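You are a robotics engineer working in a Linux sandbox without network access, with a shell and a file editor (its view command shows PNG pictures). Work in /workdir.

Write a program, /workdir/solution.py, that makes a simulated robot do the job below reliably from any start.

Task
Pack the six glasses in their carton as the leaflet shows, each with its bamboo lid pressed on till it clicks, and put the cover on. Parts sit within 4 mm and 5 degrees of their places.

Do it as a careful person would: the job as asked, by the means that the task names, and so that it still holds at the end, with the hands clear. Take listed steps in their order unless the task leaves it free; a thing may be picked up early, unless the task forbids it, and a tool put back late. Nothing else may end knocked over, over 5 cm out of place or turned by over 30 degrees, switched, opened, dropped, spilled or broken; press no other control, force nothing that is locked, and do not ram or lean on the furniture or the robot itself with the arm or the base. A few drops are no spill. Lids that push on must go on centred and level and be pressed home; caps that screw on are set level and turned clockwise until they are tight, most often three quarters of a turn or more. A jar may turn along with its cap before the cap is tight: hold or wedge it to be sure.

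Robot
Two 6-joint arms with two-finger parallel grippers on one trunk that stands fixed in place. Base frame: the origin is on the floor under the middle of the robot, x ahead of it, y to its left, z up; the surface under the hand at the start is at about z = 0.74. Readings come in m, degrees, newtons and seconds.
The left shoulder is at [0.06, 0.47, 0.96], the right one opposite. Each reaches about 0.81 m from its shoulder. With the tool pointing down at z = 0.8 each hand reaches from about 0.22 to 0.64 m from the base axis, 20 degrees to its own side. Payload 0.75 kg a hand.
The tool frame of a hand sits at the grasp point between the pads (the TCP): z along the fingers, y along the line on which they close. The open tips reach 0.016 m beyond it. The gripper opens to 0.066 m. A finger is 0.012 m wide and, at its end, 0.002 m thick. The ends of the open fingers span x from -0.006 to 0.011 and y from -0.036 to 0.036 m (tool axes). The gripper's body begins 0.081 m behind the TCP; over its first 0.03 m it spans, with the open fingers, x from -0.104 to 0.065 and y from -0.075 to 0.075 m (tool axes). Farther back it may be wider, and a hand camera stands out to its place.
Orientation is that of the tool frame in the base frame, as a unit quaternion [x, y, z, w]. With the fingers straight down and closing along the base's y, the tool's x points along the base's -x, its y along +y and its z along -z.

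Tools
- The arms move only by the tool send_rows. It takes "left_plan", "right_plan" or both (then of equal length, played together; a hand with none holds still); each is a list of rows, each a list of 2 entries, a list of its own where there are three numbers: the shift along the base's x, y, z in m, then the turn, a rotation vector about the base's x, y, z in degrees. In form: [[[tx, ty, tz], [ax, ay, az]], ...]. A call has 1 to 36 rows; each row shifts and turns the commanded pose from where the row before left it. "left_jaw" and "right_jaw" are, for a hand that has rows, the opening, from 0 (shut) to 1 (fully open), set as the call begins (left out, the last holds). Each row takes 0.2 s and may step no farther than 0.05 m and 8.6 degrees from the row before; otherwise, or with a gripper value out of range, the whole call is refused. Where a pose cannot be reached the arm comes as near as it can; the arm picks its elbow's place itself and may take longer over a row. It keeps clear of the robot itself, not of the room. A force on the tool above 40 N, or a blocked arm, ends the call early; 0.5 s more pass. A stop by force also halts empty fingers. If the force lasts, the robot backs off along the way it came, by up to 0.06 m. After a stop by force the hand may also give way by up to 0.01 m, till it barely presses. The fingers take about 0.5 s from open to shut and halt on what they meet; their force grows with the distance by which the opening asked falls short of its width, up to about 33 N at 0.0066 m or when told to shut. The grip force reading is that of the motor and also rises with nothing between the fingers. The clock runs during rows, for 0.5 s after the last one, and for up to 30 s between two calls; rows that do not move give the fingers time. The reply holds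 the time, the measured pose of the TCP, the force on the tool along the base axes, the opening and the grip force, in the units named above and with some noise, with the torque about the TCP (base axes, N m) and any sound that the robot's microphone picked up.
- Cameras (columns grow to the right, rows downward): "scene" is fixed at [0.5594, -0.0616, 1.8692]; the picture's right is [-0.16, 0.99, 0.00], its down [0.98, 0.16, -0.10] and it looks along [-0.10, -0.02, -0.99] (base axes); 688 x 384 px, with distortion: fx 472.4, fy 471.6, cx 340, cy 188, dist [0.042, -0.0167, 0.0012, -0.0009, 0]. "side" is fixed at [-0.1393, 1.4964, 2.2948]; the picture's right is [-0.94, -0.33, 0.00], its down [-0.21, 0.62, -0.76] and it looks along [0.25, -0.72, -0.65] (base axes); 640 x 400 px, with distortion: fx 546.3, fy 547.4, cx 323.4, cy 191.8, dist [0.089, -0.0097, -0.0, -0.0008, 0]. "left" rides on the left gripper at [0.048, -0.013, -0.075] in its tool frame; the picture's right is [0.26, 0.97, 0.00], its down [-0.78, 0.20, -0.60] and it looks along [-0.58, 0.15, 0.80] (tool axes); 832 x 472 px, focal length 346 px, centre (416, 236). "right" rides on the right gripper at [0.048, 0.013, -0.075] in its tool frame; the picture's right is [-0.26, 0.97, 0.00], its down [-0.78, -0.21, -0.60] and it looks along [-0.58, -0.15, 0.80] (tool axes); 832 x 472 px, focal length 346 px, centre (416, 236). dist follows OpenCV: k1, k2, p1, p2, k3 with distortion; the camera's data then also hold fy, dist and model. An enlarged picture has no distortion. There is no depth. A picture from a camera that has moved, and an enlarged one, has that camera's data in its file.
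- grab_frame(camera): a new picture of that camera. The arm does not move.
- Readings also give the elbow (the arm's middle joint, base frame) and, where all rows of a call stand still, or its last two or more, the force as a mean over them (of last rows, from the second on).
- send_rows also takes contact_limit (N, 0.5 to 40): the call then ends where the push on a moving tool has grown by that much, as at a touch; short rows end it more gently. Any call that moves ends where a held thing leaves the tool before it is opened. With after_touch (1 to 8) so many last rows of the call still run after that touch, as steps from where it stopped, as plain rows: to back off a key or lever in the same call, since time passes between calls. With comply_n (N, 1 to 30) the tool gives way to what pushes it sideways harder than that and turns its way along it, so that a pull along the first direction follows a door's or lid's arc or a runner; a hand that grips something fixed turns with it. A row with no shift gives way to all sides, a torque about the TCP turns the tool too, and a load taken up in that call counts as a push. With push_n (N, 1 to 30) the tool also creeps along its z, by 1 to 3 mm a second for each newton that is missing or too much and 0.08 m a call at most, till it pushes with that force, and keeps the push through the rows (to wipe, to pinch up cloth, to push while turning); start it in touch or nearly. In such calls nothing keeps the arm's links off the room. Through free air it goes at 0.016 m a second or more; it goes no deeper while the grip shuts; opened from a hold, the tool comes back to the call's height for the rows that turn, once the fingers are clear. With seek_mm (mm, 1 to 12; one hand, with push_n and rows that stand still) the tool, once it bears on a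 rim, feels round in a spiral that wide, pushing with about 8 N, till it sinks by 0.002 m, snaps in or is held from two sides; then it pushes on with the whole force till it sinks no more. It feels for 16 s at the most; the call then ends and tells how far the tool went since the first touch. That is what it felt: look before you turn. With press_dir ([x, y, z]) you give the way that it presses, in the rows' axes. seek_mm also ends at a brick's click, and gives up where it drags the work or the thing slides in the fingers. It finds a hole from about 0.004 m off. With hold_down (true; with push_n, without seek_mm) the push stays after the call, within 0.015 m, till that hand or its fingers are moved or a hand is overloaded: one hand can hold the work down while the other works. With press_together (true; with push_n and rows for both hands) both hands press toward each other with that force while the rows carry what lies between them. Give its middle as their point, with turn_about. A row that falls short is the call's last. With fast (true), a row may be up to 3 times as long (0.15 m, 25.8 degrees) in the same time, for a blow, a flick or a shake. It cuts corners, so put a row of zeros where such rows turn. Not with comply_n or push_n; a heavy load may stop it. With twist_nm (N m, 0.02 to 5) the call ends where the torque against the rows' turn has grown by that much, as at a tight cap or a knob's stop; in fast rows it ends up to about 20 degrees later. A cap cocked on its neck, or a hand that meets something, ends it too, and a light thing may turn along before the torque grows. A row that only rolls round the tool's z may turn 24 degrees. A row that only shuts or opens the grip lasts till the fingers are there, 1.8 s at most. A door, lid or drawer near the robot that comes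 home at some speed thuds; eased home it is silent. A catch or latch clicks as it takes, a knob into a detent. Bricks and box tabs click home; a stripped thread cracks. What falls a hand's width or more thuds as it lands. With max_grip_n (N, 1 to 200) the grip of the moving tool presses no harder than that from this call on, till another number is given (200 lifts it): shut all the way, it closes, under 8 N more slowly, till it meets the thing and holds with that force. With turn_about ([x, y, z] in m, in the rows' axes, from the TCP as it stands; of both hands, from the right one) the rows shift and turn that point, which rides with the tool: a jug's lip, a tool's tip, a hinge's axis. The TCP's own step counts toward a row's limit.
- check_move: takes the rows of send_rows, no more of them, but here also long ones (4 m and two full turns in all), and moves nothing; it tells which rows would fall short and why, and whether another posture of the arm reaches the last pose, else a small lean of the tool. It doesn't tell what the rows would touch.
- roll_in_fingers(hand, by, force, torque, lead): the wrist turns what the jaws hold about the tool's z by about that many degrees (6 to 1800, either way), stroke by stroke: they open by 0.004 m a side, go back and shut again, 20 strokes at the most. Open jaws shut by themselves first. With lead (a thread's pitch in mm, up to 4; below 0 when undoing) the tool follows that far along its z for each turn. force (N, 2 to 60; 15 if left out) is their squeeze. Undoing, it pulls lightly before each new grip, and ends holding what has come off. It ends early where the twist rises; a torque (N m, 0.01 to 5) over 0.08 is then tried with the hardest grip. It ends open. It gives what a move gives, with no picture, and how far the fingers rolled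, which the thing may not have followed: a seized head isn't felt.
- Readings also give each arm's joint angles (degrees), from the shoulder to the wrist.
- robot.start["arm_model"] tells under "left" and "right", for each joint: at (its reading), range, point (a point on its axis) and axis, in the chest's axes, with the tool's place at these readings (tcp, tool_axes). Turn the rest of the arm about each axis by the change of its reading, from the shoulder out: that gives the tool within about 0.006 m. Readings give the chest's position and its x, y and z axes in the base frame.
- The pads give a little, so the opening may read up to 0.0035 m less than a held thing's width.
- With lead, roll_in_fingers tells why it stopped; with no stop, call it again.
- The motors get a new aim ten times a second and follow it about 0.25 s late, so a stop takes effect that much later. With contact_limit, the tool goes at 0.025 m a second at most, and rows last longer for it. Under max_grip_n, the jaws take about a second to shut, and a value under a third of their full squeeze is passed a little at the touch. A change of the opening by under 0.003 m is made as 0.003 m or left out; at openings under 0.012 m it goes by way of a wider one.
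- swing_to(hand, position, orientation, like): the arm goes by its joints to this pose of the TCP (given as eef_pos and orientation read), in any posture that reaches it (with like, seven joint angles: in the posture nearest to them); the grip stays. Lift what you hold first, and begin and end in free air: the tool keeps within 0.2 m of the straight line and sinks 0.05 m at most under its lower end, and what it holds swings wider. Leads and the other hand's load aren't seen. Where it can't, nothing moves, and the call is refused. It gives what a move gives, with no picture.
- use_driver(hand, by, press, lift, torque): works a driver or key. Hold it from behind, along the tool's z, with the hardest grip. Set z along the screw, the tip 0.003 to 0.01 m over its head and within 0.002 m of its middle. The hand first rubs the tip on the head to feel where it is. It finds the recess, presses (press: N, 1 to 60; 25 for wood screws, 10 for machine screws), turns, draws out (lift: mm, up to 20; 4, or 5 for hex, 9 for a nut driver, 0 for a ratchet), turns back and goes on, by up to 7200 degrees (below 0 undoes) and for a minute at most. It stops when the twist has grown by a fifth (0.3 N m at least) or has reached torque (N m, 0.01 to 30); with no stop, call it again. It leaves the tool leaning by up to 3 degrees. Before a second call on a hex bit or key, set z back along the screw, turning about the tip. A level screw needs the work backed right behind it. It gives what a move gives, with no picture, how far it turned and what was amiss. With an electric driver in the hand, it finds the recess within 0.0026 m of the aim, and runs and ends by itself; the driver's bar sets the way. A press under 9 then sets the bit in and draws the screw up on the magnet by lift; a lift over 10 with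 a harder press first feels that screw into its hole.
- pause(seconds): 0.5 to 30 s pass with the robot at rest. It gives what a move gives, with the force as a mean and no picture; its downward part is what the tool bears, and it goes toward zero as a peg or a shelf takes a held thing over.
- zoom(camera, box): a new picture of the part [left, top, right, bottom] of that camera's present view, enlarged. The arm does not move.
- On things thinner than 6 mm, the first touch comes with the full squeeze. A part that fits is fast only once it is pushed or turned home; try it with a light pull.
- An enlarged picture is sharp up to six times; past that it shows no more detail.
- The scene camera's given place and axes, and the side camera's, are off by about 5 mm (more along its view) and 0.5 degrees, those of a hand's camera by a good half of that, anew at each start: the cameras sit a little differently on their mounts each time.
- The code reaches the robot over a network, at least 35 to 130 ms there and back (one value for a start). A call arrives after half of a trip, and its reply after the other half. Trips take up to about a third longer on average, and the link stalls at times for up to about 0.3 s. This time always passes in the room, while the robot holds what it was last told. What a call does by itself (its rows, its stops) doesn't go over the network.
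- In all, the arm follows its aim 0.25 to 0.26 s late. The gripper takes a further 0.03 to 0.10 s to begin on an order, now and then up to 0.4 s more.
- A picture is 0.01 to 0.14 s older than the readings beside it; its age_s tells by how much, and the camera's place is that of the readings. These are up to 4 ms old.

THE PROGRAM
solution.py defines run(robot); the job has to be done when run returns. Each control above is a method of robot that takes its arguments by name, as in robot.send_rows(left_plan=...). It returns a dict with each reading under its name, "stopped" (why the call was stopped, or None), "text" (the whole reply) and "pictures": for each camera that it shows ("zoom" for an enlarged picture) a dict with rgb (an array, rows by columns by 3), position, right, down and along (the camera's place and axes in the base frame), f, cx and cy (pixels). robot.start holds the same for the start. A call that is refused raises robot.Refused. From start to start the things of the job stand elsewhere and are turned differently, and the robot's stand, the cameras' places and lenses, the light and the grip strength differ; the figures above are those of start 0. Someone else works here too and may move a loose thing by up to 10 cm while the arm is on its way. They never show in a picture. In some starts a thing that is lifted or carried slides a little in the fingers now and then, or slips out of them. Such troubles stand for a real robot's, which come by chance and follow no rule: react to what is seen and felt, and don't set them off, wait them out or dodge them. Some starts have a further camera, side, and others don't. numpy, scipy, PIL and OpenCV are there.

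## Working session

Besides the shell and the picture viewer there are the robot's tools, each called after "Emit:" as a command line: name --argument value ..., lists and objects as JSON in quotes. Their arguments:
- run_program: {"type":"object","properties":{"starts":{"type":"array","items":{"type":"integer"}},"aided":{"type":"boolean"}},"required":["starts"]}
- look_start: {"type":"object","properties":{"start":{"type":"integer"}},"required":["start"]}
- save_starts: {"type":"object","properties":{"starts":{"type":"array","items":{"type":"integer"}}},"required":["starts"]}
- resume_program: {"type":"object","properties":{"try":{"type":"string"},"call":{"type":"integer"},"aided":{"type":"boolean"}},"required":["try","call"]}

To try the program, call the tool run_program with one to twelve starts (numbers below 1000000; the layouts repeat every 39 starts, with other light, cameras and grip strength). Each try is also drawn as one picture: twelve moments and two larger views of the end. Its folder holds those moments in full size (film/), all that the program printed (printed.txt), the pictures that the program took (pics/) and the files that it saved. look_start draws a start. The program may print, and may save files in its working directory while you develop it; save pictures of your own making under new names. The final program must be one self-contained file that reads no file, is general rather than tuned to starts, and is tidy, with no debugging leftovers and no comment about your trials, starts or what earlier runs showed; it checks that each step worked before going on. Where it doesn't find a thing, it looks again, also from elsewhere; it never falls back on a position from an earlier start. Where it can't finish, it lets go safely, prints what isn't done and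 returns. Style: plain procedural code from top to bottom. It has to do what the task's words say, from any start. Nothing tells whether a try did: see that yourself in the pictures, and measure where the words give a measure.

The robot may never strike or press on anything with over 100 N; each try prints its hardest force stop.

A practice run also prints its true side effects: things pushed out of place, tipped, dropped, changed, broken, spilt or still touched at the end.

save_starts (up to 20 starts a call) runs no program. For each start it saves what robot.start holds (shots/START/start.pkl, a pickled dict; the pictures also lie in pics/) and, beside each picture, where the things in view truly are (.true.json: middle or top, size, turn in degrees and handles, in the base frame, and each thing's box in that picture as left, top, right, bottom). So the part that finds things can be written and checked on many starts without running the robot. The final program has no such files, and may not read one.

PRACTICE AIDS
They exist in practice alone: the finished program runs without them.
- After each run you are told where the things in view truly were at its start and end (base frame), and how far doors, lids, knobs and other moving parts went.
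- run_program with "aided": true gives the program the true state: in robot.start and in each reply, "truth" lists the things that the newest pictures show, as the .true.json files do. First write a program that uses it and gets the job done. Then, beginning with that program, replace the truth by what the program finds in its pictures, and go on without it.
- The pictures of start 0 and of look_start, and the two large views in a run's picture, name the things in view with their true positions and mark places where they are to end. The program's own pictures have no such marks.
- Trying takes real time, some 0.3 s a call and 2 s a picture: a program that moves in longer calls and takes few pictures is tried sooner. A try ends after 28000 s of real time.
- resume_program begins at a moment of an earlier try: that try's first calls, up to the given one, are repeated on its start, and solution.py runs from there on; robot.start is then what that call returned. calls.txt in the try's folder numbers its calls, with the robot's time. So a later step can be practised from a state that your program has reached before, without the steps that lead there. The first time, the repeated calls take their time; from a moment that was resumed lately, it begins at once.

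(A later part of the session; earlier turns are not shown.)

View /workdir/v/a.png

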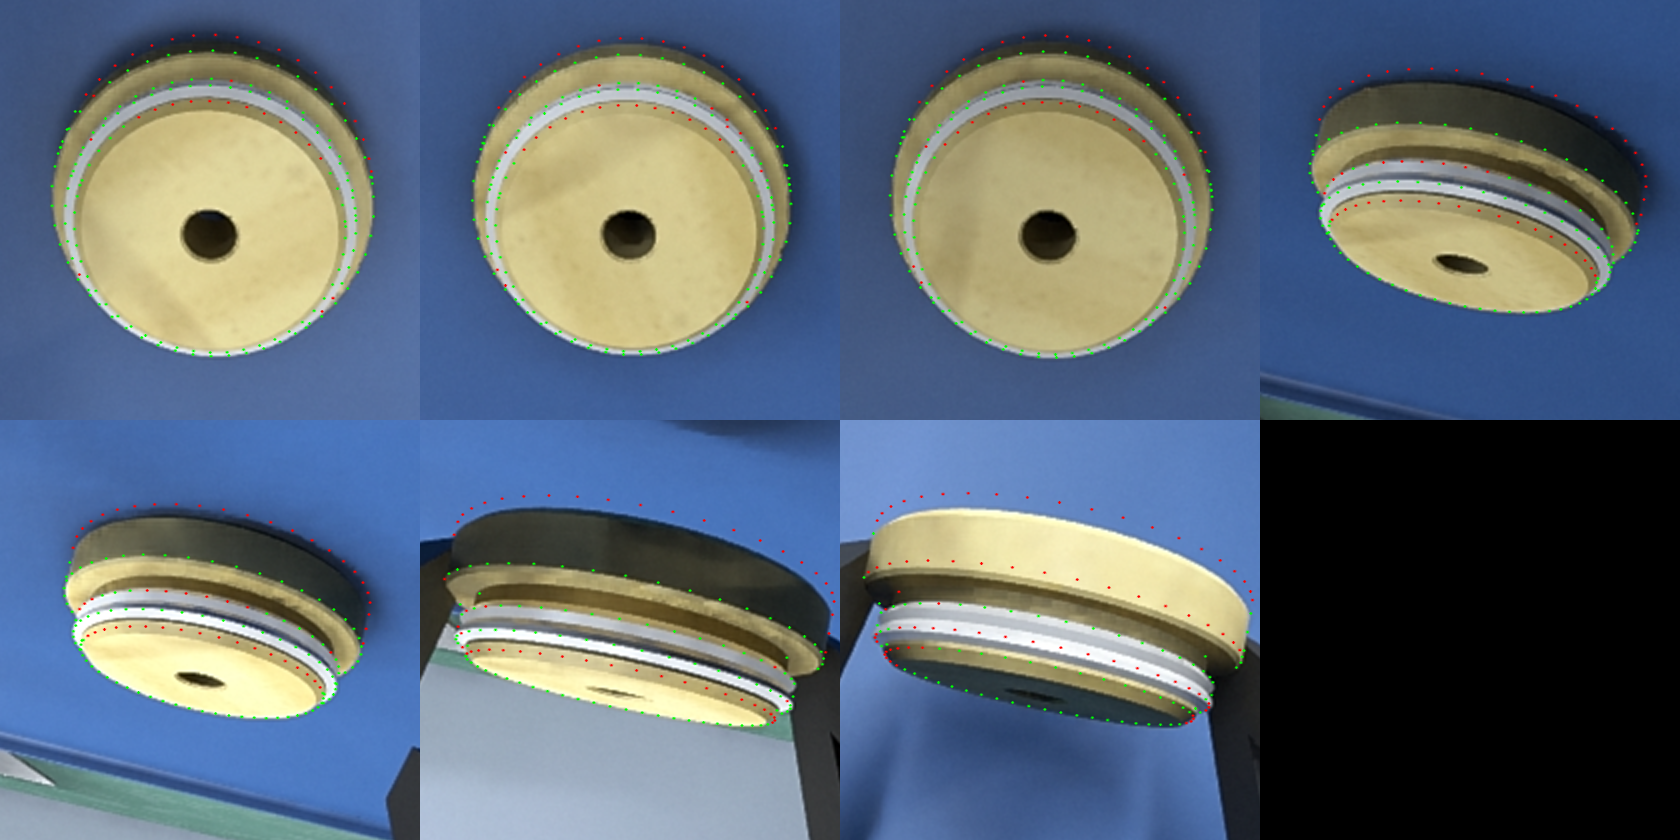

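```bash
cd /workdir; ls; wc -l src/*.py; cat src/b_shapes.py
```

```text
__pycache__
dev
fin.sh
final.py
mk.sh
pics
runs
sheet.py
shots
solution.py
src
src_old1
src_old2
src_old3
src_old4
src_old5
src_old6
src_old7
src_old8
start0
summ.py
t1.py
v
  135 src/a_base.py
  198 src/b_shapes.py
  145 src/c_filter.py
  246 src/d_vision.py
  228 src/e_search.py
  139 src/f_motion.py
  231 src/g_plan.py
  452 src/h_steps.py
  141 src/i_job.py
 1915 total
# ---------------------------------------------------------------- models of the things

CARD = (175, 140, 100)
CARD_IN_SHADE = (85, 68, 48)
GREEN_CARD = (75, 135, 105)
TABLE_GREEN = (85, 125, 105)
BLUE = (52, 85, 150)
WHITE = (215, 215, 220)
ORANGE = (230, 105, 55)
BAMBOO = (195, 180, 110)
SEAL_GREY = (170, 170, 175)
BLACK = (30, 30, 33)
FLOOR_GREY = (52, 54, 54)


def solid(corners, colour, sharp=True):
    """A convex body with sample points on its edges. Only sharp bodies are matched with pictures."""
    corners = np.array(corners, float) * MM
    hull = ConvexHull(corners)
    samples = []
    for face, (triangle, neighbours) in enumerate(zip(hull.simplices, hull.neighbors)):
        for k, other in enumerate(neighbours):
            normal_a, normal_b = hull.equations[face, :3], hull.equations[other, :3]
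            if other > face and normal_a @ normal_b < 0.99999:
                a, b = corners[np.delete(triangle, k)]
                length = np.linalg.norm(b - a)
                count = int(np.clip(length / (2.5 * MM), 1, 80))
                points = a + np.outer(np.arange(count) + 0.5, b - a) / count
                samples.append(np.c_[points, np.tile(np.r_[(b - a) / length, normal_a, normal_b], (count, 1))])
    centre = (corners.min(0) + corners.max(0)) / 2
    return dict(planes=np.unique(hull.equations.round(7), axis=0), samples=np.vstack(samples), corners=corners,
                centre=centre, radius=np.linalg.norm(corners - centre, axis=1).max(),
                colour=colour, sharp=sharp)


def block(xs, ys, zs, colour, sharp=True):
    return solid([(x, y, z) for x in xs for y in ys for z in zs], colour, sharp)


def plate(outline, colour):
    return solid([(x, y, z) for x, z in outline for y in (-1.5, 1.5)], colour)


def lathed(profile, colour, sharp=True):
    angles = np.radians(np.arange(0, 360, 7.5 if profile[0][0] > 15 else 10))
    return solid([(r * np.cos(a), r * np.sin(a), z) for r, z in profile for a in angles], colour, sharp)


def walls(inner_x, inner_y, thickness, height, colour):
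    x, y = inner_x + thickness, inner_y + thickness
    return ([block((s * inner_x, s * x), (-y, y), (0, height), colour) for s in (1, -1)]
            + [block((-x, x), (s * inner_y, s * y), (0, height), colour) for s in (1, -1)])


def shape_of(solids):
    sharp = [s["samples"] for s in solids if s["sharp"]]
    corners = np.vstack([s["corners"] for s in solids])
    return dict(solids=solids, edges=np.vstack(sharp) if sharp else np.zeros((0, 12)), corners=corners,
                points=np.vstack([corners] + [s["samples"][::2, :3] for s in solids]),
                radius=np.linalg.norm(corners, axis=1).max())


def carton_solids():
    ribs = [block((s * 93, s * 89), (y, y + 3), (3, 55), CARD, False) for s in (1, -1) for y in (-18.5, -11.5)]
    ribs += [block((x + d, x + d + 3), (-75, -71), (3, 30), CARD, False) for x in (31.5, -31.5) for d in (-5, 2)]
    return (walls(93, 75, 3, 78, CARD) + walls(93, 75, 7.5, 55, CARD) + ribs
            + [block((-95, 95), (48, 51), (0, 78), CARD), block((64, 67), (49, 77), (0, 78), CARD),
               block((-95, 95), (-77, 77), (0, 4), CARD_IN_SHADE, False)])


def long_divider_solids():
    solids = [plate([(x * s, z) for x, z in ((90, 0), (92, 2), (92, 40)) for s in (1, -1)], CARD),
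              plate([(x * s, z) for x, z in ((29.3, 30), (29.3, 76), (25.5, 80)) for s in (1, -1)], CARD)]
    return solids + [plate([(s * x, z) for x, z in ((33.7, 30), (33.7, 76), (37.5, 80), (90, 80), (92, 78), (92, 30))],
                           CARD) for s in (1, -1)]


def short_divider_solids():
    solids = [plate([(x * s, z) for x, z in ((60.5, 40), (60.5, 78), (58.5, 80)) for s in (1, -1)], CARD)]
    return solids + [plate([(s * x, z) for x, z in ((2.2, 50), (2.2, 4), (6, 0), (58.5, 0), (60.5, 2), (60.5, 50))],
                           CARD) for s in (1, -1)]


def cover_solids():
    return ([block((-100.5, 100.5), (-82.5, 82.5), (0, 76), CARD), block((-45, 45), (-8, 8), (94, 102.5), WHITE, False)]
            + [block((s * 35, s * 45), (-8, 8), (74, 96), WHITE, False) for s in (1, -1)])


def glass_shape():
    """Glass has no colour; what shows of it is its outline and the ring of its rim."""
    shape = shape_of([lathed([(26, 0), (28, 2), (28, 99), (26.5, 103), (26.5, 112)], None)])
    a = np.radians(np.arange(0, 360, 3))
    ring = np.c_[GLASS_RIM[0] * np.cos(a), GLASS_RIM[0] * np.sin(a), GLASS_RIM[1] + 0 * a] * MM
    up, out = np.tile([0, 0, 1], (len(a), 1)), np.c_[np.cos(a), np.sin(a), 0 * a]
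    outline = shape["edges"][(shape["edges"][:, 2] > 3 * MM) & (shape["edges"][:, 2] < 98 * MM)]
    shape["edges"] = np.vstack([np.c_[ring, np.cross(up, out), up, out], outline])
    return shape


def fallen_glass_shape():
    """On its side, the mouth toward x, what shows of a glass is the outline of its body, its neck and its rim."""
    def laid(profile):
        return solid(apply(LAID, lathed(profile, None)["corners"]) / MM, None)

    def bend(r, z, radius, angles):
        return [(r + radius * np.cos(a), z + radius * np.sin(a)) for a in np.radians(angles)]

    parts = (bend(24.5, 3.5, 3.5, range(-90, 1, 18)) + [(28, 96), (25.6, 104)], [(25.6, 104), (25.6, 109.5)],
             bend(*GLASS_RIM, 1.15, range(-90, 91, 20)))
    edges = np.vstack([laid(part)["samples"] for part in parts])
    return dict(shape_of([laid([(28, 0), (28, 112)])]), edges=edges[(edges[:, 6:9] * edges[:, 9:]).sum(1) > 0.9])


def straw_box_shape():
    """Its dark foot does not show against its shadow."""
    shape = shape_of([block((-76, 76), (-10, 10), (0, 100), GREEN_CARD)])
    shape["edges"] = shape["edges"][shape["edges"][:, 2] > 20 * MM]
    return shape


FINGER = [(-1.6, 0, 15.5), (8, 0, 15.5), (-1.2, 2.4, 15.5), (8, 2.4, 15.5),
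          (-21.2, 5.3, -40), (19.5, 5.3, -40), (-17, 25.5, -40), (19.5, 25.5, -40)]


@lru_cache(maxsize=None)
def gripper_shape(opening):
    """The hand in its tool frame; the opening is in millimetres."""
    solids = [block((-18, 20), (-75, 75), (-111, -81), BLACK, False),
              block((-25, 25), (-25, 25), (-215, -105), BLACK, False),
              block((-104, -20), (-28, 28), (-155, -92), BLACK, False),
              block((20, 66), (-32, 32), (-112, -74), BLACK, False)]
    for s in (1, -1):
        solids.append(solid([(x, s * (y + opening / 2), z) for x, y, z in FINGER], BLACK))
        solids.append(solid([(x, s * (y + opening / 2), z) for y in (5, 28) for x, z in
                             ((-23, -38), (22, -38), (33, -56), (33, -82), (-30, -82), (-30, -58))], BLACK, False))
    return shape_of(solids)


def room_shape(table_edge):
    """The table from its near edge on, and the beam that carries the arms."""
    return shape_of([block((table_edge, 1100), (-900, 900), (700, 740), TABLE_GREEN, False),
                     block((-80, 185), (-600, 600), (760, 835), FLOOR_GREY, False)])


GLASS_RIM = (25.5, 111.0)
LAID = pose(about_y(90), (-0.056, 0, 0.028))        # a glass in the frame of a fallen glass

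# shape; height of the top face; colour weights that set this face off; turn after which it looks the same; number
KINDS = {
    "tray": dict(shape=shape_of(walls(171, 151, 4, 15, BLUE) + [block((-173, 173), (-153, 153), (0, 5), BLUE, False)]),
                 period=180, count=2),
    "leaflet": dict(shape=shape_of([solid([(x, y + d, z) for x in (-210, 210) for y, z in ((-74, 0), (74, 257))
                                           for d in (0, 3)], WHITE)]),
                    period=360, count=1),
    "carton": dict(shape=shape_of(carton_solids()), top=78, tint=(1, 0, 0), period=360, count=1),
    "cover": dict(shape=shape_of(cover_solids()), top=76, tint=(1, 0, 0), period=180, count=1),
    "long divider": dict(shape=shape_of(long_divider_solids()), top=80, tint=(1, 0, 0), period=180, count=1),
    "short divider": dict(shape=shape_of(short_divider_solids()), top=80, tint=(1, 0, 0), period=180, count=2),
    "straw box": dict(shape=straw_box_shape(), top=100, tint=(-1, 1.8, 0), period=180, count=1),
    "brush tube": dict(shape=shape_of([lathed([(10.5, 0), (10.5, 100)], ORANGE),
                                       lathed([(10.8, 98), (10.8, 110.8), (9.6, 112)], WHITE)]),
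                       top=112, tint=(1, 0, 0), period=0, count=1),
    "glass": dict(shape=glass_shape(), top=GLASS_RIM[1], tint=(1, 1, 1), period=0, count=6),
    "fallen glass": dict(shape=fallen_glass_shape(), top=28, period=360, count=0),
    "lid": dict(shape=shape_of([lathed([(27.5, 9), (27.5, 16.6), (27.1, 17)], BAMBOO),
                                lathed([(24, 0), (24, 10)], FLOOR_GREY, False),
                                lathed([(4.5, 16), (4.5, 17.05)], BLACK, False)]),
                top=17, tint=(1, 0, -1), period=0, count=6),
    "flipped lid": dict(shape=shape_of([lathed([(27.5, 0), (27.5, 8)], BAMBOO), lathed([(22.5, 7), (22.5, 17)], BAMBOO),
                                        lathed([(24.3, 12), (24.3, 15)], SEAL_GREY)]), top=17, period=0, count=0),
}
# Of a fallen thing: its upright kind, the pose over a spot in which it is let go, and its upright frame in its own.
# A lid is set on its edge a little past upright, and topples onto its plug.
RIGHTING = {"fallen glass": ("glass", inverse(LAID), LAID),
            "flipped lid": ("lid", pose(about_y(100), (-0.015, 0, 0.0285)), pose(position=(0, 0, 0.035)))}
SCENERY = ("tray", "leaflet")      # these are only roughly modelled, and never moved


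def names_of(kind):
    count = KINDS[kind]["count"]
    return [kind] if count == 1 else [f"{kind} {number + 1}" for number in range(count)]


def in_carton(x, y, z=4, yaw=0):
    return pose(about_z(yaw), np.array([x, y, z]) * MM)


CELLS = [(-63, 18), (0, 18), (0, -45), (-63, -45), (63, 18), (63, -45)]
ON_GLASS = pose(position=(0, 0, 0.103))

# the leaflet's steps; a lid goes on the glass that stands at its place
PACKING = ([("long divider", in_carton(0, -13.5))]
           + [("short divider", in_carton(x, -13.5, yaw=90)) for x in (-31.5, 31.5)]
           + [("straw box", in_carton(-14.5, 63)), ("brush tube", in_carton(80, 63))]
           + [(kind, in_carton(x, y)) for kind in ("glass", "lid") for x, y in CELLS]
           + [("cover", in_carton(0, 0, 55))])
```

```bash
cd /workdir; cat src/h_steps.py
```

```text
# ---------------------------------------------------------------- looking

def snap(hand, names):
    """A picture from a hand's camera, enlarged where the named things fill only a part of it."""
    lens, camera = STATE["lens"][hand], place(hand + " camera")
    size = np.array(lens["rgb"].shape[1::-1])
    corners = np.vstack([apply(place(name), THINGS[name]["shape"]["corners"]) for name in names])
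    pixels = np.clip(project(lens, camera, corners), 0, size)
    sharpest = np.linalg.norm(corners.mean(0) - camera[:3, 3]) / lens["f"] / (0.35 * MM)
    scale = min(sharpest, *(size / (np.ptp(pixels, axis=0) + 40)))
    if scale < 1.25:
        return grabbed(hand)
    first = np.clip((pixels.min(0) + pixels.max(0) - size / scale) / 2, 0, size - size / scale)
    picture = zoomed(hand, [*first, *(first + size / scale)])
    note("picture", picture)  # DEV
    return picture


def look(hands, names):
    """Fits the named things to new pictures from these hands. Tells of each if it is there; None if it is hidden."""
    pictures = [snap(hand, names) for hand in hands]
    names = sorted(names, key=lambda name: THINGS[name]["kind"] == "glass")        # glass is the easiest to mistake
    shares = [follow(name, pictures) for name in names]
    trace(" look", *hands, *["%s:%s" % (n, "-" if s is None else "%.2f" % s) for n, s in zip(names, shares)])  # DEV
    return {name: None if share is None else bool(share >= 0.55) for name, share in zip(names, shares)}


def go(hand, goal, rise=0.0, drop=0.0):
    """Takes a hand, with what it holds, round all obstacles to drop above the goal."""
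    load = held_by(hand)
    points = THINGS[hand]["shape"]["points"]
    if load:
        points = np.vstack([points, apply(local_pose(load), THINGS[load]["shape"]["points"])])
    poses = lowest_way(hand, place(hand), goal, points, obstacles({hand, load}), rise, drop)
    if poses is None:
        raise Mishap(f"the {hand} hand has no free way")
    move(hand, poses)


def park(hand):
    rest = tool_pose([0.22, 0.72 * SIDE[hand], 1.08])
    if apart(place(hand), rest)[0] > 0.05:
        go(hand, rest, rise=np.clip(0.96 - place(hand)[2, 3], 0, 0.1))


def park_both():
    """Parks the hands; the left one waits if the right one is in its way."""
    with suppress(Mishap):
        park("left")
    park("right")
    park("left")


def watch(hand, target):
    """Sets a hand's camera to look at a place in the carton from the side of its own shoulder."""
    point = np.r_[0.6 * target[:2, 3] + 0.4 * place("carton")[:2, 3], TABLE_Z + 0.1]
    view = best_view(hand, point, heading(point - shoulder(hand)), 25, 0.35)
    if STATE["reply"][hand + "_width"] < 0.06:
        set_jaw(hand, 0.066)
    if apart(view, place(hand))[0] > 0.025:
        go(hand, view)


def missing():
    return [name for kind in KINDS for name in names_of(kind) if not THINGS[name]["known"] and kind != "leaflet"]


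def try_lying(name, kind, frame, picture):
    """How well a thing fits the picture as this kind near this pose, neither sunk into the ground nor on a known lid."""
    before = saved_filter()
    reset(name, frame, None, 8, kind)
    share, found = fit(name, [picture], 0.3) or 0, place(name)
    restore_filter(before)
    THINGS[name]["known"] = False
    taken = any(THINGS[lid]["known"] and apart(place(lid), found)[0] < 0.015 for lid in names_of("lid"))
    return 0 if taken or found[2, 3] < standing(name, found)[2, 3] - 4 * MM else share


def survey(name, guesses):
    """Looks from three sides whether a thing lies at a spot in one of the ways guessed, each a kind and a pose."""
    point = apply(guesses[0][1], (0, 0, 0.02))
    hand, shares = "left" if point[1] > 0 else "right", np.zeros(len(guesses))
    for swing in (-50, 50, 0):
        with suppress(Mishap):
            go(hand, best_view(hand, point, heading(point - shoulder(hand)) + swing, 0, 0.25))
        reset(name, guesses[0][1], None, 8, guesses[0][0])
        picture = snap(hand, [name])
        shares += [try_lying(name, *guess, picture) / 3 for guess in guesses]
    trace("survey", name, point, shares)  # DEV
    if shares.max() >= 0.55:
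        kind, frame = guesses[shares.argmax()]
        reset(name, frame, None, 8, kind)
        fit(name, [picture])
        trace("found", kind, place(name)[:3, 3] / MM, lean(place(name)))  # DEV
    park(hand)


def find_glass(name, picture, low, high):
    """Seeks a glass that lies on its side. Its outline tells which end is the mouth."""
    spots = [frame for _, frame in likely_poses("fallen glass", picture, low, high) if vacant(name, frame)]
    for spot in spots[:4]:
        if not THINGS[name]["known"]:
            survey(name, [("fallen glass", standing(name, spot) @ pose(about_z(yaw))) for yaw in (0, 180)])


def find_lid(name, picture, low, high):
    """Seeks a lid that may lie level, upside down or cocked, on the table or on a packed glass."""
    THINGS[name]["known"] = False
    lids = [place(lid) for lid in names_of("lid") if THINGS[lid]["known"]]
    spots = [standing(name, frame) for score, frame in likely_poses("lid", picture, low, high) if score > 0.4]
    spots = [spot for spot in spots if all(apart(spot, lid)[0] > 0.015 for lid in lids)
             and depth_in(footprint("carton"), spot[:2, 3]) < 0][:3]
    packed = filter(None, [thing_at("glass", in_carton(*cell), "carton") for cell in CELLS])
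    spots += [place(glass) @ ON_GLASS for glass in packed if not thing_at("lid", ON_GLASS, glass)]
    cocked = [pose(about_z(yaw) @ about_y(20), (0, 0, 0.008)) for yaw in range(0, 360, 60)]
    for spot in spots:
        if not THINGS[name]["known"]:
            survey(name, [("lid", spot), ("flipped lid", spot)] + [("lid", spot @ posture) for posture in cocked])


def find_missing():
    """Searches with the scene camera, the arms out of its way, and then with the hands' cameras.

    A glass that does not stand anywhere, or a lid that has got lost, may have slipped from the fingers and fallen.
    """
    low, high = (0.2, -0.7), (0.85, 0.62)
    park_both()
    picture = wide_picture("scene", low, high)
    lost_lids = unknown("lid") if "first picture" in STATE else []
    STATE.setdefault("first picture", picture)
    search(picture, low, high)
    for name in lost_lids:
        find_lid(name, picture, low, high)
    for name in unknown("glass", "fallen glass"):
        find_glass(name, picture, low, high)
    for x, y in ((0.4, 0.35), (0.4, 0.05), (0.62, 0.3), (0.3, 0.55)):
        for hand in SIDE:
            if missing() and held_by(hand) is None:
                point = np.array([x, y * SIDE[hand], 0.8])
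                go(hand, best_view(hand, point, heading(point - shoulder(hand)), 0, 0.35))
                search(grabbed(hand), point[:2] - 0.2, point[:2] + 0.2)
                park(hand)
    if missing():
        raise Mishap("cannot find: " + ", ".join(missing()))


def check_things():
    """Makes sure that the loose things still stand where they did, and finds those that do not."""
    if not missing():
        loose = loose_things(HANDLING)
        outlines = np.vstack([footprint(name)[:, 0] * MM for name in loose])
        picture, before = wide_picture("scene", outlines.min(0), outlines.max(0)), saved_filter()
        shares = []  # DEV
        for name in loose:
            doubt(name, 1.5)
            share = fit(name, [picture])
            restore_filter(before)
            THINGS[name]["known"] = share is None or share > 0.4
            shares.append("%s:%s" % (name[:2] + name[-1], "-" if share is None else "%.0f" % (100 * share)))  # DEV
        trace("check", *shares, "MISSING" * bool(missing()))  # DEV
    if missing():
        find_missing()


def calibrate(hand):
    """Looks at the carton and its neighbours from several sides, which shows how the arm's readings are off."""
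    confirmed = 0
    for swing, tilt, distance in ((0, 10, 0.33), (40, 30, 0.27), (-40, 30, 0.27), (0, 0, 0.22)):
        point = apply(place("carton"), (0, 0, 0.06))
        go(hand, best_view(hand, point, heading(point - shoulder(hand)) + swing, tilt, distance))
        picture = grabbed(hand)
        shares = [fit(name, [picture]) for name in (hand, "carton", "cover", "long divider", *names_of("lid"))]
        trace("calibrate", hand, *["-" if s is None else "%.2f" % s for s in shares])  # DEV
        confirmed += (shares[1] or 0) >= 0.55
    park(hand)
    if confirmed < 3:
        raise Mishap(f"the {hand} hand does not see the carton where it should be")


# ---------------------------------------------------------------- taking and putting

def feet_error(name, target):
    """How far the foot of a thing is off its target pose: sideways and in height, at its worst corners."""
    corners = THINGS[name]["shape"]["corners"]
    feet = corners[corners[:, 2] < 2.5 * MM]
    error = apply(place(name), feet) - apply(target, feet)
    return np.linalg.norm(error[:, :2], axis=1).max(), error[:, 2].max()


def holds(plan):
    """Whether the fingers stand as far apart as the planned grip should keep them."""
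    width = STATE["reply"][plan["hand"] + "_width"]
    return max(plan["width"] - 4.5 * MM, 0.7 * MM) < width < plan["width"] + 2.5 * MM


def take(name, plan):
    """Grips a thing, looking at it on the way in."""
    hand, grip, expected = plan["hand"], plan["grip"], place(name)
    set_jaw(hand, 0.066)
    go(hand, backed(expected @ grip))
    for distance in (0.036, 0):
        if not look([hand], [name])[name] or apart(place(name), expected)[0] > 0.015:
            THINGS[name]["known"] = THINGS[name]["parent"] is not None
            raise Mishap(f"the {name} is not where it was")
        if abs(STATE["reply"][hand + "_width"] - plan["wide"]) > 0.004 and distance == 0:
            set_jaw(hand, plan["wide"])
        for _ in range(4):
            glide(hand, backed(place(name) @ grip, distance))
            error = (inverse(backed(place(name) @ grip, distance)) @ place(hand))[:3, 3]
            if np.abs(error / (1.5, 1.2, 1.8)).max() < MM:
                break
    trace(" at grip", ((inverse(place(name) @ grip) @ place(hand))[:3, 3] / MM).round(1))  # DEV
    set_jaw(hand, 0, HANDLING[THINGS[name]["kind"]]["squeeze"])
    trace(" width %.1f" % (STATE["reply"][hand + "_width"] / MM), STATE["reply"][hand + "_grip_force"])  # DEV
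    if not holds(plan):
        let_go(hand, plan["wide"])
        raise Mishap(f"the {name} is not in the fingers")
    if THINGS[name]["kind"] not in (*FREE_STANDING, "carton") and not THINGS[name]["parent"]:
        STATE["holders"].append(footprint(name))        # what kept it upright stays on the tray
    slip = inverse(place(hand)) @ place(name) @ grip
    reset(name, pose(turn(turn_vector(slip[:3, :3]) * [0, 1, 0]), slip[:3, 3] * [1, 0, 1]) @ inverse(grip), hand, 1)
    STATE["clicks"] = 0


def let_go(hand, opening):
    """Stops pressing, opens the fingers no wider than there is room for, and draws them back."""
    play(hand, [STATE["joints"][hand] + STATE["lead"][hand][:, 0]])
    set_jaw(hand, opening)
    glide(hand, backed(place(hand), 0.06))
    set_jaw(hand, 0.066)


def target_of(plan, height=0.0):
    """The pose at this height over the place to which a plan leads, moved aside by the plan's present aim."""
    base = place(plan["parent"]) if plan["parent"] else np.eye(4)
    return raised(base @ pose(position=(*plan["aim"], 0)) @ plan["target"], height)


def tool_for(name, plan, height):
    """The tool pose that holds the thing at this height over its target."""
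    return target_of(plan, height) @ inverse(local_pose(name))


def lineage(name):
    """The things in which a thing sits, outermost first, and the thing itself."""
    return lineage(THINGS[name]["parent"]) + [name] if name else []


def inspect(name, plan):
    """Looks at a held thing and, with both hands' cameras, at what it goes into. Returns whether it was seen."""
    doubt(name, 0.2)
    seen = look(SIDE if plan["parent"] else [plan["hand"]], lineage(plan["parent"]) + [name])
    trace("  off %.1f height %.1f lean %.1f" % (*np.array(feet_error(name, target_of(plan))) / MM, lean(place(name))),  # DEV
          "Fz", resistance(plan["hand"]), "slip", (apply(local_pose(name) @ plan["grip"], PAD) - PAD) / MM,  # DEV
          np.degrees(turn_vector((local_pose(name) @ plan["grip"])[:3, :3])))  # DEV
    if not holds(plan):
        raise Mishap(f"the {name} has left the tool")
    if plan["parent"] and seen["carton"] is False:
        raise Mishap("the carton is not where it was")
    return seen[name]


def line_up(name, plan, height, tries):
    """Brings a held thing right over its target, at this height. Where the arm sags, the thing may have touched."""
    for leeway in (1 + 0.15 * np.arange(tries)) * MM:
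        glide(plan["hand"], tool_for(name, plan, height), 0.005)
        off, reached = feet_error(name, target_of(plan))
        if off < leeway or reached < height - 4 * MM:
            inspect(name, plan)
            if feet_error(name, target_of(plan))[0] < leeway + 0.2 * MM:
                return


def lift_off(name, plan, height):
    """Lifts a thing that has caught to this height over its target.

    A glass is twisted, lest it drag a divider up. The carton may turn along, so if need be it is twisted back.
    """
    hand = plan["hand"]
    if THINGS[name]["kind"] == "glass":
        loose = target_of(plan, feet_error(name, target_of(plan))[1] + 1.5 * MM)
        angles = (20, -20) if heading((inverse(packing_place()) @ place("carton"))[:3, 0]) < 3 else (-20, 20)
        twisted = [loose @ pose(about_z(angle)) @ inverse(local_pose(name)) for angle in angles]
        glide(hand, max(twisted, key=lambda tool: min(ease(hand, tool), 5)), 0.004)
    glide(hand, raised(place(hand), max(height - feet_error(name, target_of(plan))[1], 0) + 2 * MM), 0.005)
    doubt(name, 1)
    inspect(name, plan)


def lower(name, plan):
    """Lowers a held thing in short steps past every rim; a glass keeps a berth to the dividers meanwhile.

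    Where the thing is held up, it is lifted off, lined up again and tried a little to the side.
    """
    hand, kind = plan["hand"], THINGS[name]["kind"]
    rims = np.array(HANDLING[kind]["rims"]) * MM
    stops = list(rims + 4 * MM)
    stops[0] += np.interp(STATE["joints"][hand][2], (35, 55), (7, 0)) * MM        # a stretched arm may sag
    berth = 1.5 * np.sign(plan["target"][:2, 3].round(3)) * (kind == "glass")
    sidesteps = [(0, 0), (0, 0), (1, 1), (-1, -1), (1, -1), (-1, 1), (2, 0), (-2, 0), (0, 2), (0, -2)]
    level, stalls = stops[0], 0
    for _ in range(60):
        plan["aim"] = (1.2 * np.array(sidesteps[0]) + berth) * MM
        if level in stops:
            line_up(name, plan, level, 6 if level == stops[0] else 3)
        height = min(feet_error(name, target_of(plan))[1], rims[0] + 4 * MM)
        if height < rims[-1] - 3 * MM:
            plan["aim"] -= berth * MM
        if height < 7 * MM:
            plan["aim"] = np.zeros(2)
            return
        passing = any(abs(height - stop) < 5 * MM for stop in stops) or level in stops
        ahead = [stop for stop in stops if stop < min(level, height - 2 * MM)]
        level = max(height - (9 if passing or stalls else 14) * MM, 3 * MM, *ahead)
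        glide(hand, tool_for(name, plan, level), 0.004)
        if passing:
            inspect(name, plan)
        reached = feet_error(name, target_of(plan))[1]
        borne = resistance(hand) > 3 or (resistance(hand) > 1 and np.abs(reached - rims).min() < 1.2 * MM)
        stalls = stalls + 1 + borne if reached - level > max(3.5 * MM, 0.5 * (height - level)) else 0
        if stalls: trace("  stall", stalls, "%.1f to %.1f reached %.1f" % (height / MM, level / MM, reached / MM), resistance(hand))  # DEV
        if stalls >= 2:
            level, stalls = min([stop for stop in stops if stop > reached + MM], default=stops[0]), 0
            lift_off(name, plan, level)
            sidesteps.pop(0)
            if not sidesteps:
                break
        elif stalls:
            level = reached
    raise Mishap(f"the {name} does not go in")


def put(name, plan):
    """Carries a held thing to its target, sets it down and lets go."""
    hand, parent = plan["hand"], plan["parent"]
    plan["aim"] = np.zeros(2)
    glide(hand, pulled_in(hand, raised(place(hand), 0.035)))
    if not holds(plan):
        raise Mishap(f"the {name} has left the tool")
    look([hand], [name])
    go(hand, tool_for(name, plan, 0), drop=plan["drop"])
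    if parent:
        watch(OTHER[hand], target_of(plan))
    if not inspect(name, plan) and parent:
        raise Mishap(f"the {name} cannot be made out in the fingers")
    if parent:
        lower(name, plan)
    else:
        glide(hand, tool_for(name, plan, 5 * MM))
    proud = 2 * MM * bool(parent and THINGS[name]["kind"] == "lid")       # a lid is only laid on for now
    for force in (0, 1.5, 4) if proud else (1.5, 4, 8) if parent else (1.5, 3):
        glide(hand, tool_for(name, plan, proud), 0.004, push=force, point=place(name)[:3, 3])
        trace("  push", force, np.array(feet_error(name, target_of(plan))) / MM, resistance(hand))  # DEV
        seen = inspect(name, plan)
        if feet_error(name, target_of(plan))[1] < proud + 2.5 * MM:
            break
    if parent and (proud and seen is False or feet_error(name, target_of(plan))[1] > proud + 4 * MM):
        raise Mishap(f"the {name} is not seen to be all the way down")
    if parent:
        reset(name, inverse(place(parent)) @ place(name), parent, 1.5)
    elif THINGS[name]["kind"] in RIGHTING and lean(place(name)) > 45:
        upright, _, frame = RIGHTING[THINGS[name]["kind"]]
        reset(name, standing(name, place(name) @ frame), None, 2, upright)
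    else:
        reset(name, standing(name, place(name)), None, 2)
    let_go(hand, plan["narrow"])
    confirm(name, plan)


def confirm(name, plan):
    """Looks at a thing that has been let go; if need be, once more from elsewhere."""
    hands = SIDE if plan["parent"] else [plan["hand"]]
    if not look(hands, lineage(name))[name]:
        point = apply(place(name), (0, 0, KINDS[THINGS[name]["kind"]]["top"] * MM))
        go(plan["hand"], best_view(plan["hand"], point, heading(point - shoulder(plan["hand"])), 0, 0.22))
        if not look([plan["hand"]], lineage(name))[name]:
            THINGS[name].update(parent=None, known=False)
            raise Mishap(f"the {name} is not where it was let go")
    trace("placed", name, "off %.1f height %.1f lean %.1f" % (*np.array(feet_error(name, target_of(plan))) / MM, lean(place(name))))  # DEV


def lose(name, plan):
    """Frees the hand after a thing has slipped out. Over its target, it may have fallen into place."""
    over_target = feet_error(name, target_of(plan))[0] < 0.01
    THINGS[name].update(parent=None, known=False)
    let_go(plan["hand"], plan["narrow"])
    if over_target:
        reset(name, plan["target"], plan["parent"], 2)
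        confirm(name, plan)


def carry(name, plan):
    """Makes a planned move. A thing that will not go to its target is put back where it was."""
    hand = plan["hand"]
    back = dict(plan, parent=THINGS[name]["parent"], target=local_pose(name), drop=max(plan["drop"], 0.04))
    if plan["parent"] and not STATE["failures"]:
        watch(OTHER[hand], target_of(plan))
    reaching = apply(backed(place(name) @ plan["grip"]), gripper_shape(66)["points"])
    crowded = clearance(reaching, obstacles(set(THINGS) - {OTHER[hand]}), 0.05) < 0.05
    if crowded or STATE["failures"] or not plan["parent"]:
        park(OTHER[hand])
    take(name, plan)
    for attempt, goal in enumerate((plan, plan, plan, back, back)):
        try:
            if attempt == 2:
                park_both()
                check_things()
            if attempt:
                doubt(hand, 1.5)
                doubt(name, 3)
            put(name, goal)
            if goal is plan:
                return
            raise Mishap(f"the {name} had to be put back")
        except Mishap as mishap:
            trace("MISHAP in carry", mishap, STATE["reply"][hand + "_width"])  # DEV
            if held_by(hand) and ("left the tool" in str(mishap) or not holds(plan)):
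                lose(name, goal)
            if held_by(hand) is None:
                raise
    raise Unfinished(f"the {name} can be neither put in its place nor put back")


def press_home(lid, plan):
    """Presses on the middle of a lid with the fingertips, harder each time, until it has clicked."""
    hand, top = plan["hand"], apply(place(lid), (0, 0, KINDS["lid"]["top"] * MM))
    rotation = (target_of(plan) @ plan["grip"])[:3, :3]
    touch = pose(rotation, top - rotation @ np.array([8 if plan["tilt"] else 3, 0, 15.5]) * MM)
    set_jaw(hand, 0.02)
    go(hand, touch, drop=0.025)
    glide(hand, raised(touch, 0.005))
    clicks = STATE["clicks"]
    for force in (13, 21) if clicks else (13, 21, 27, 31):
        glide(hand, touch, 0.004, push=force, point=top)
        trace("  press", force, ((inverse(touch) @ place(hand))[:3, 3] / MM).round(1), STATE["reply"][hand + "_contact_force"])  # DEV
        if STATE["clicks"] > clicks:
            break
    glide(hand, raised(touch, 0.04))
    if not STATE["clicks"]:
        raise Mishap(f"the {lid} has not clicked")


def set_down(hand):
    """Lowers what a hand still holds until something bears it, and lets go."""
    for _ in range(40):
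        if resistance(hand) > 3:
            break
        glide(hand, raised(place(hand), -0.01))
    THINGS[held_by(hand)].update(parent=None, known=False)
    let_go(hand, 0.066)
```

```bash
cd /workdir; cat src/i_job.py; cat dev/t2.py; cat dev/m8.py; cat dev/m9.py
```

```text
# ---------------------------------------------------------------- the job

def aside(name, kind, posture):
    """Targets on the free spots for a thing that, in this posture, looks like one of this kind."""
    return [(target @ posture, bonus) for rank, spot in enumerate(free_spots(name, posture))
            for target, bonus in alike(kind, spot, -0.04 * rank)[::6]]


def set_aside(name):
    """Moves a thing to a free spot within easy reach. A fallen one is righted there if a grip allows it."""
    kind = THINGS[name]["kind"]
    plan = (kind in RIGHTING and plan_move(name, aside(name, *RIGHTING[kind][:2]))
            or plan_move(name, aside(name, kind, pose(about_z(heading(place(name)[:3, 0]))))))
    if plan is None:
        raise Mishap(f"the {name} cannot be moved")
    carry(name, plan)


def stand_up():
    """Rights a fallen thing once no upright one of its kind is left, in several goes where one grip will not do."""
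    for _, (fallen, (upright, *_)) in product(range(3), RIGHTING.items()):
        if loose_things([fallen]) and not loose_things([upright]):
            set_aside(loose_things([fallen])[0])


def bring_carton():
    """Clears the packing place and moves the carton there, in several goes where one grip will not do."""
    for _ in range(4):
        goal, now = packing_place(), place("carton")
        distance, angle = apart(now, goal)
        if distance < 0.012 and angle < 8:
            return
        for name in names_of("glass") + names_of("lid"):
            if depth_in(footprint("carton", goal), place(name)[:2, 3]) > -0.06:
                set_aside(name)
        scene, targets = obstacles({"carton", "room", *SIDE}), []
        for share in (0, 0.5):
            for spin in range(-180, 180, 45):
                target = pose(about_z(spin) @ goal[:3, :3], goal[:3, 3] + share * (now[:3, 3] - goal[:3, 3]))
                gain = (distance - apart(target, goal)[0]) / 0.05 + (angle - abs(spin)) / 45
                if clearance(apply(target, THINGS["carton"]["shape"]["points"]), scene, 0.008) >= 0.008 and gain > 0:
                    targets.append((target, gain + 2 * (share == spin == 0)))
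        plan = plan_move("carton", targets)
        if plan is None:
            break
        carry("carton", plan)
    raise Mishap("the carton cannot be brought within reach of both hands")


def seated(name, target):
    """Whether a thing is down in its place and upright."""
    error = (local_pose(name) - target)[:3, 3] / MM
    proud = 5.5 if THINGS[name]["kind"] == "lid" else 4
    return np.linalg.norm(error[:2]) < 5.5 and error[2] < proud and lean(local_pose(name)) < 6


def handy(name, plan):
    """Whether there is a plan, and it does not take a far thing with a slanting grip."""
    return plan and (plan["tilt"] <= 30 or np.hypot(*(place(name)[:3, 3] - shoulder(plan["hand"]))[:2]) < 0.66)


def plan_packing(kind, target, parent):
    """The thing to take for a place and the plan for it, or None: one that lies on top, else the nearest handy one."""
    misplaced = thing_at(kind, target, parent)
    loose = sorted(loose_things([kind]), key=lambda name: (place(name)[2, 3] < TRAY_Z + 4 * MM, place(name)[0, 3]))
    if not (misplaced or loose):
        raise Mishap(f"no {kind} is left to take")
    for name in [misplaced] if misplaced else loose:
        plan = plan_move(name, alike(kind, target), parent)
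        if handy(name, plan):
            break
    return name, plan


def pack(kind, target):
    """Puts a thing of this kind in its place, unless one sits there already; a lid is then pressed home."""
    stand_up()
    parent, plan = "carton", None
    if kind == "lid":
        parent, target = thing_at("glass", target, "carton"), ON_GLASS
    name = thing_at(kind, target, parent)
    if not (name and seated(name, target)):
        name, plan = plan_packing(kind, target, parent)
        neighbour = None if plan else in_the_way(name, alike(kind, target), parent)
        if neighbour or kind in FREE_STANDING and not (handy(name, plan) or plan and STATE["failures"] > 1):
            set_aside(neighbour or name)
            name, plan = plan_packing(kind, target, parent)
        if plan is None:
            raise Mishap(f"no grip takes the {name} to its place")
        carry(name, plan)
        if not seated(name, target):
            raise Mishap(f"the {name} does not sit right")
    if kind == "lid":
        plan = plan or plan_move(name, alike(kind, target), parent)
        if plan is None:
            raise Mishap(f"no hand reaches the {name} to press it")
        press_home(name, plan)


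def persist(step, *arguments):
    """Does a step, with a fresh look at the table before each of its few tries."""
    for failures in range(6):
        STATE["failures"] = failures
        try:
            if failures:
                park_both()
            check_things()
            return step(*arguments)
        except Mishap as mishap:
            trace("MISHAP", mishap)  # DEV
            trouble = str(mishap)
    raise Unfinished(trouble)


def clear_hands():
    for hand in SIDE:
        try:
            if held_by(hand):
                set_down(hand)
            park(hand)
        except Mishap as mishap:
            print(f"The {hand} hand is not out of the way: {mishap}")


def run(robot):
    start_filter(robot)
    start_servo()
    to_do = list(PACKING)
    try:
        for hand in SIDE:
            persist(calibrate, hand)
        persist(bring_carton)
        while to_do:
            persist(pack, *to_do[0])
            to_do.pop(0)
        print("All is packed, the lids have clicked and the cover is on.")
    except Unfinished as trouble:
        print(f"Stopped: {trouble}. Not in place:", ", ".join(kind for kind, _ in to_do))
    clear_hands()


from lib import *
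ims=[]; R='049_start133'
L=load(run_dir(R))[1]; ns=[e[1] for e in L if e[0]=='pic' and 906<e[1]<=928]; print(ns)
for n in ns:
    p=get_pic(R,n)
    if n<=912: reset('lid 4',pose(position=(0.3613,0.2021,0.745)),None,3,'flipped lid')
    THINGS['lid 4']['shape']=KINDS['flipped lid']['shape']
    s=fit('lid 4',[p],0.1); print(n,round(s,2))
    c=project(p,place('left camera'),apply(place('lid 4'),[(0,0,0.008)]))[0].astype(int)
    im=np.pad(draw(p,['lid 4'],2),((300,300),(300,300),(0,0))); ims.append(im[2*c[1]+90:2*c[1]+510,2*c[0]+90:2*c[0]+510])
tile(ims,4)
_put=put
OFFS=[(7,0,10),(0,-14,14),(24,-24,14)]
def put(name,plan):
    if THINGS[name]['kind']=='lid' and plan['parent'] and not STATE['failures'] and OFFS:
        dx,dy,h=OFFS.pop(0); hand=plan['hand']
        glide(hand, pulled_in(hand, raised(place(hand), 0.035)))
        go(hand, tool_for(name, plan, 0), drop=plan["drop"]); inspect(name,plan)
        plan['aim']=(inverse(place(plan['parent']))@place('carton'))[:2,:2]@np.array([dx,dy])*MM
        glide(hand,tool_for(name,plan,0.03)); glide(hand,tool_for(name,plan,h*MM))
        THINGS[name].update(parent=None,known=False); let_go(hand,0.066); trace('DROPPED',dx,dy)
        raise Mishap('test')
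    return _put(name,plan)
def run(robot):
    robot=Counting(robot)
    steps=[('calibrate',lambda:[persist(calibrate,h) for h in SIDE]),('carton',lambda:persist(bring_carton))]
    labels=['long','short0','short1','straw','tube']+[f'{k}{i}' for k in('glass','lid') for i in range(6)]+['cover']
    steps+=[(l,lambda p=p:persist(pack,*p)) for l,p in zip(labels,PACKING)]+[('park',lambda:0)]
    if RESUME:
        n,snap_,lens=pickle.load(open(f'/workdir/runs/{RESUME[0]}/ck_{RESUME[1]}.pkl','rb')); robot.n=n; STATE['robot']=robot; restore(snap_,lens); load_first(FIRST if 'FIRST' in globals() else RESUME[0])
        steps=steps[[l for l,_ in steps].index(RESUME[1].rstrip('_')):]
    else:
        start_filter(robot); start_servo()
    try:
        try:
            for label,step in steps:
                checkpoint(label)
                if label==STOP: return
                step()
            print('DONE')
        except Unfinished as e: print('UNFINISHED',label,e); trace('UNFINISHED',e)
        clear_hands()
    finally: save(); print('cpu %.0f'%time.process_time(),'calls',robot.n)
_persist=persist
FLIP=[1]
def persist(step,*a):
    if FLIP and step is pack and a[0]=='lid':
        FLIP.pop(); name=loose_things(['lid'])[0]; old=HANDLING['lid']['grips']
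        HANDLING['lid']['grips']=grips([(0,0,12)],LENGTHWISE,55,tilts=range(-45,60,5)); best=None
        for yaw in range(0,180,30):
            reset(name,place(name)@pose(about_z(30)),None,0.5)
            best=plan_move(name,aside(name,'lid',pose(about_y(120),(-0.015,0,0.055))))
            if best: break
        HANDLING['lid']['grips']=old
        try: carry(name,best)
        except Mishap as m: trace('expected',m)
        THINGS[name].update(parent=None,known=False); trace('FLIPPED')
    return _persist(step,*a)
def run(robot):
    robot=Counting(robot)
    steps=[('calibrate',lambda:[persist(calibrate,h) for h in SIDE]),('carton',lambda:persist(bring_carton))]
    labels=['long','short0','short1','straw','tube']+[f'{k}{i}' for k in('glass','lid') for i in range(6)]+['cover']
    steps+=[(l,lambda p=p:persist(pack,*p)) for l,p in zip(labels,PACKING)]+[('park',lambda:0)]
    if RESUME:
        n,snap_,lens=pickle.load(open(f'/workdir/runs/{RESUME[0]}/ck_{RESUME[1]}.pkl','rb')); robot.n=n; STATE['robot']=robot; restore(snap_,lens); load_first(FIRST if 'FIRST' in globals() else RESUME[0])
        steps=steps[[l for l,_ in steps].index(RESUME[1].rstrip('_')):]
    else:
        start_filter(robot); start_servo()
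    try:
        try:
            for label,step in steps:
                checkpoint(label)
                if label==STOP: return
                step()
            print('DONE')
        except Unfinished as e: print('UNFINISHED',label,e); trace('UNFINISHED',e)
        clear_hands()
    finally: save(); print('cpu %.0f'%time.process_time(),'calls',robot.n)
```

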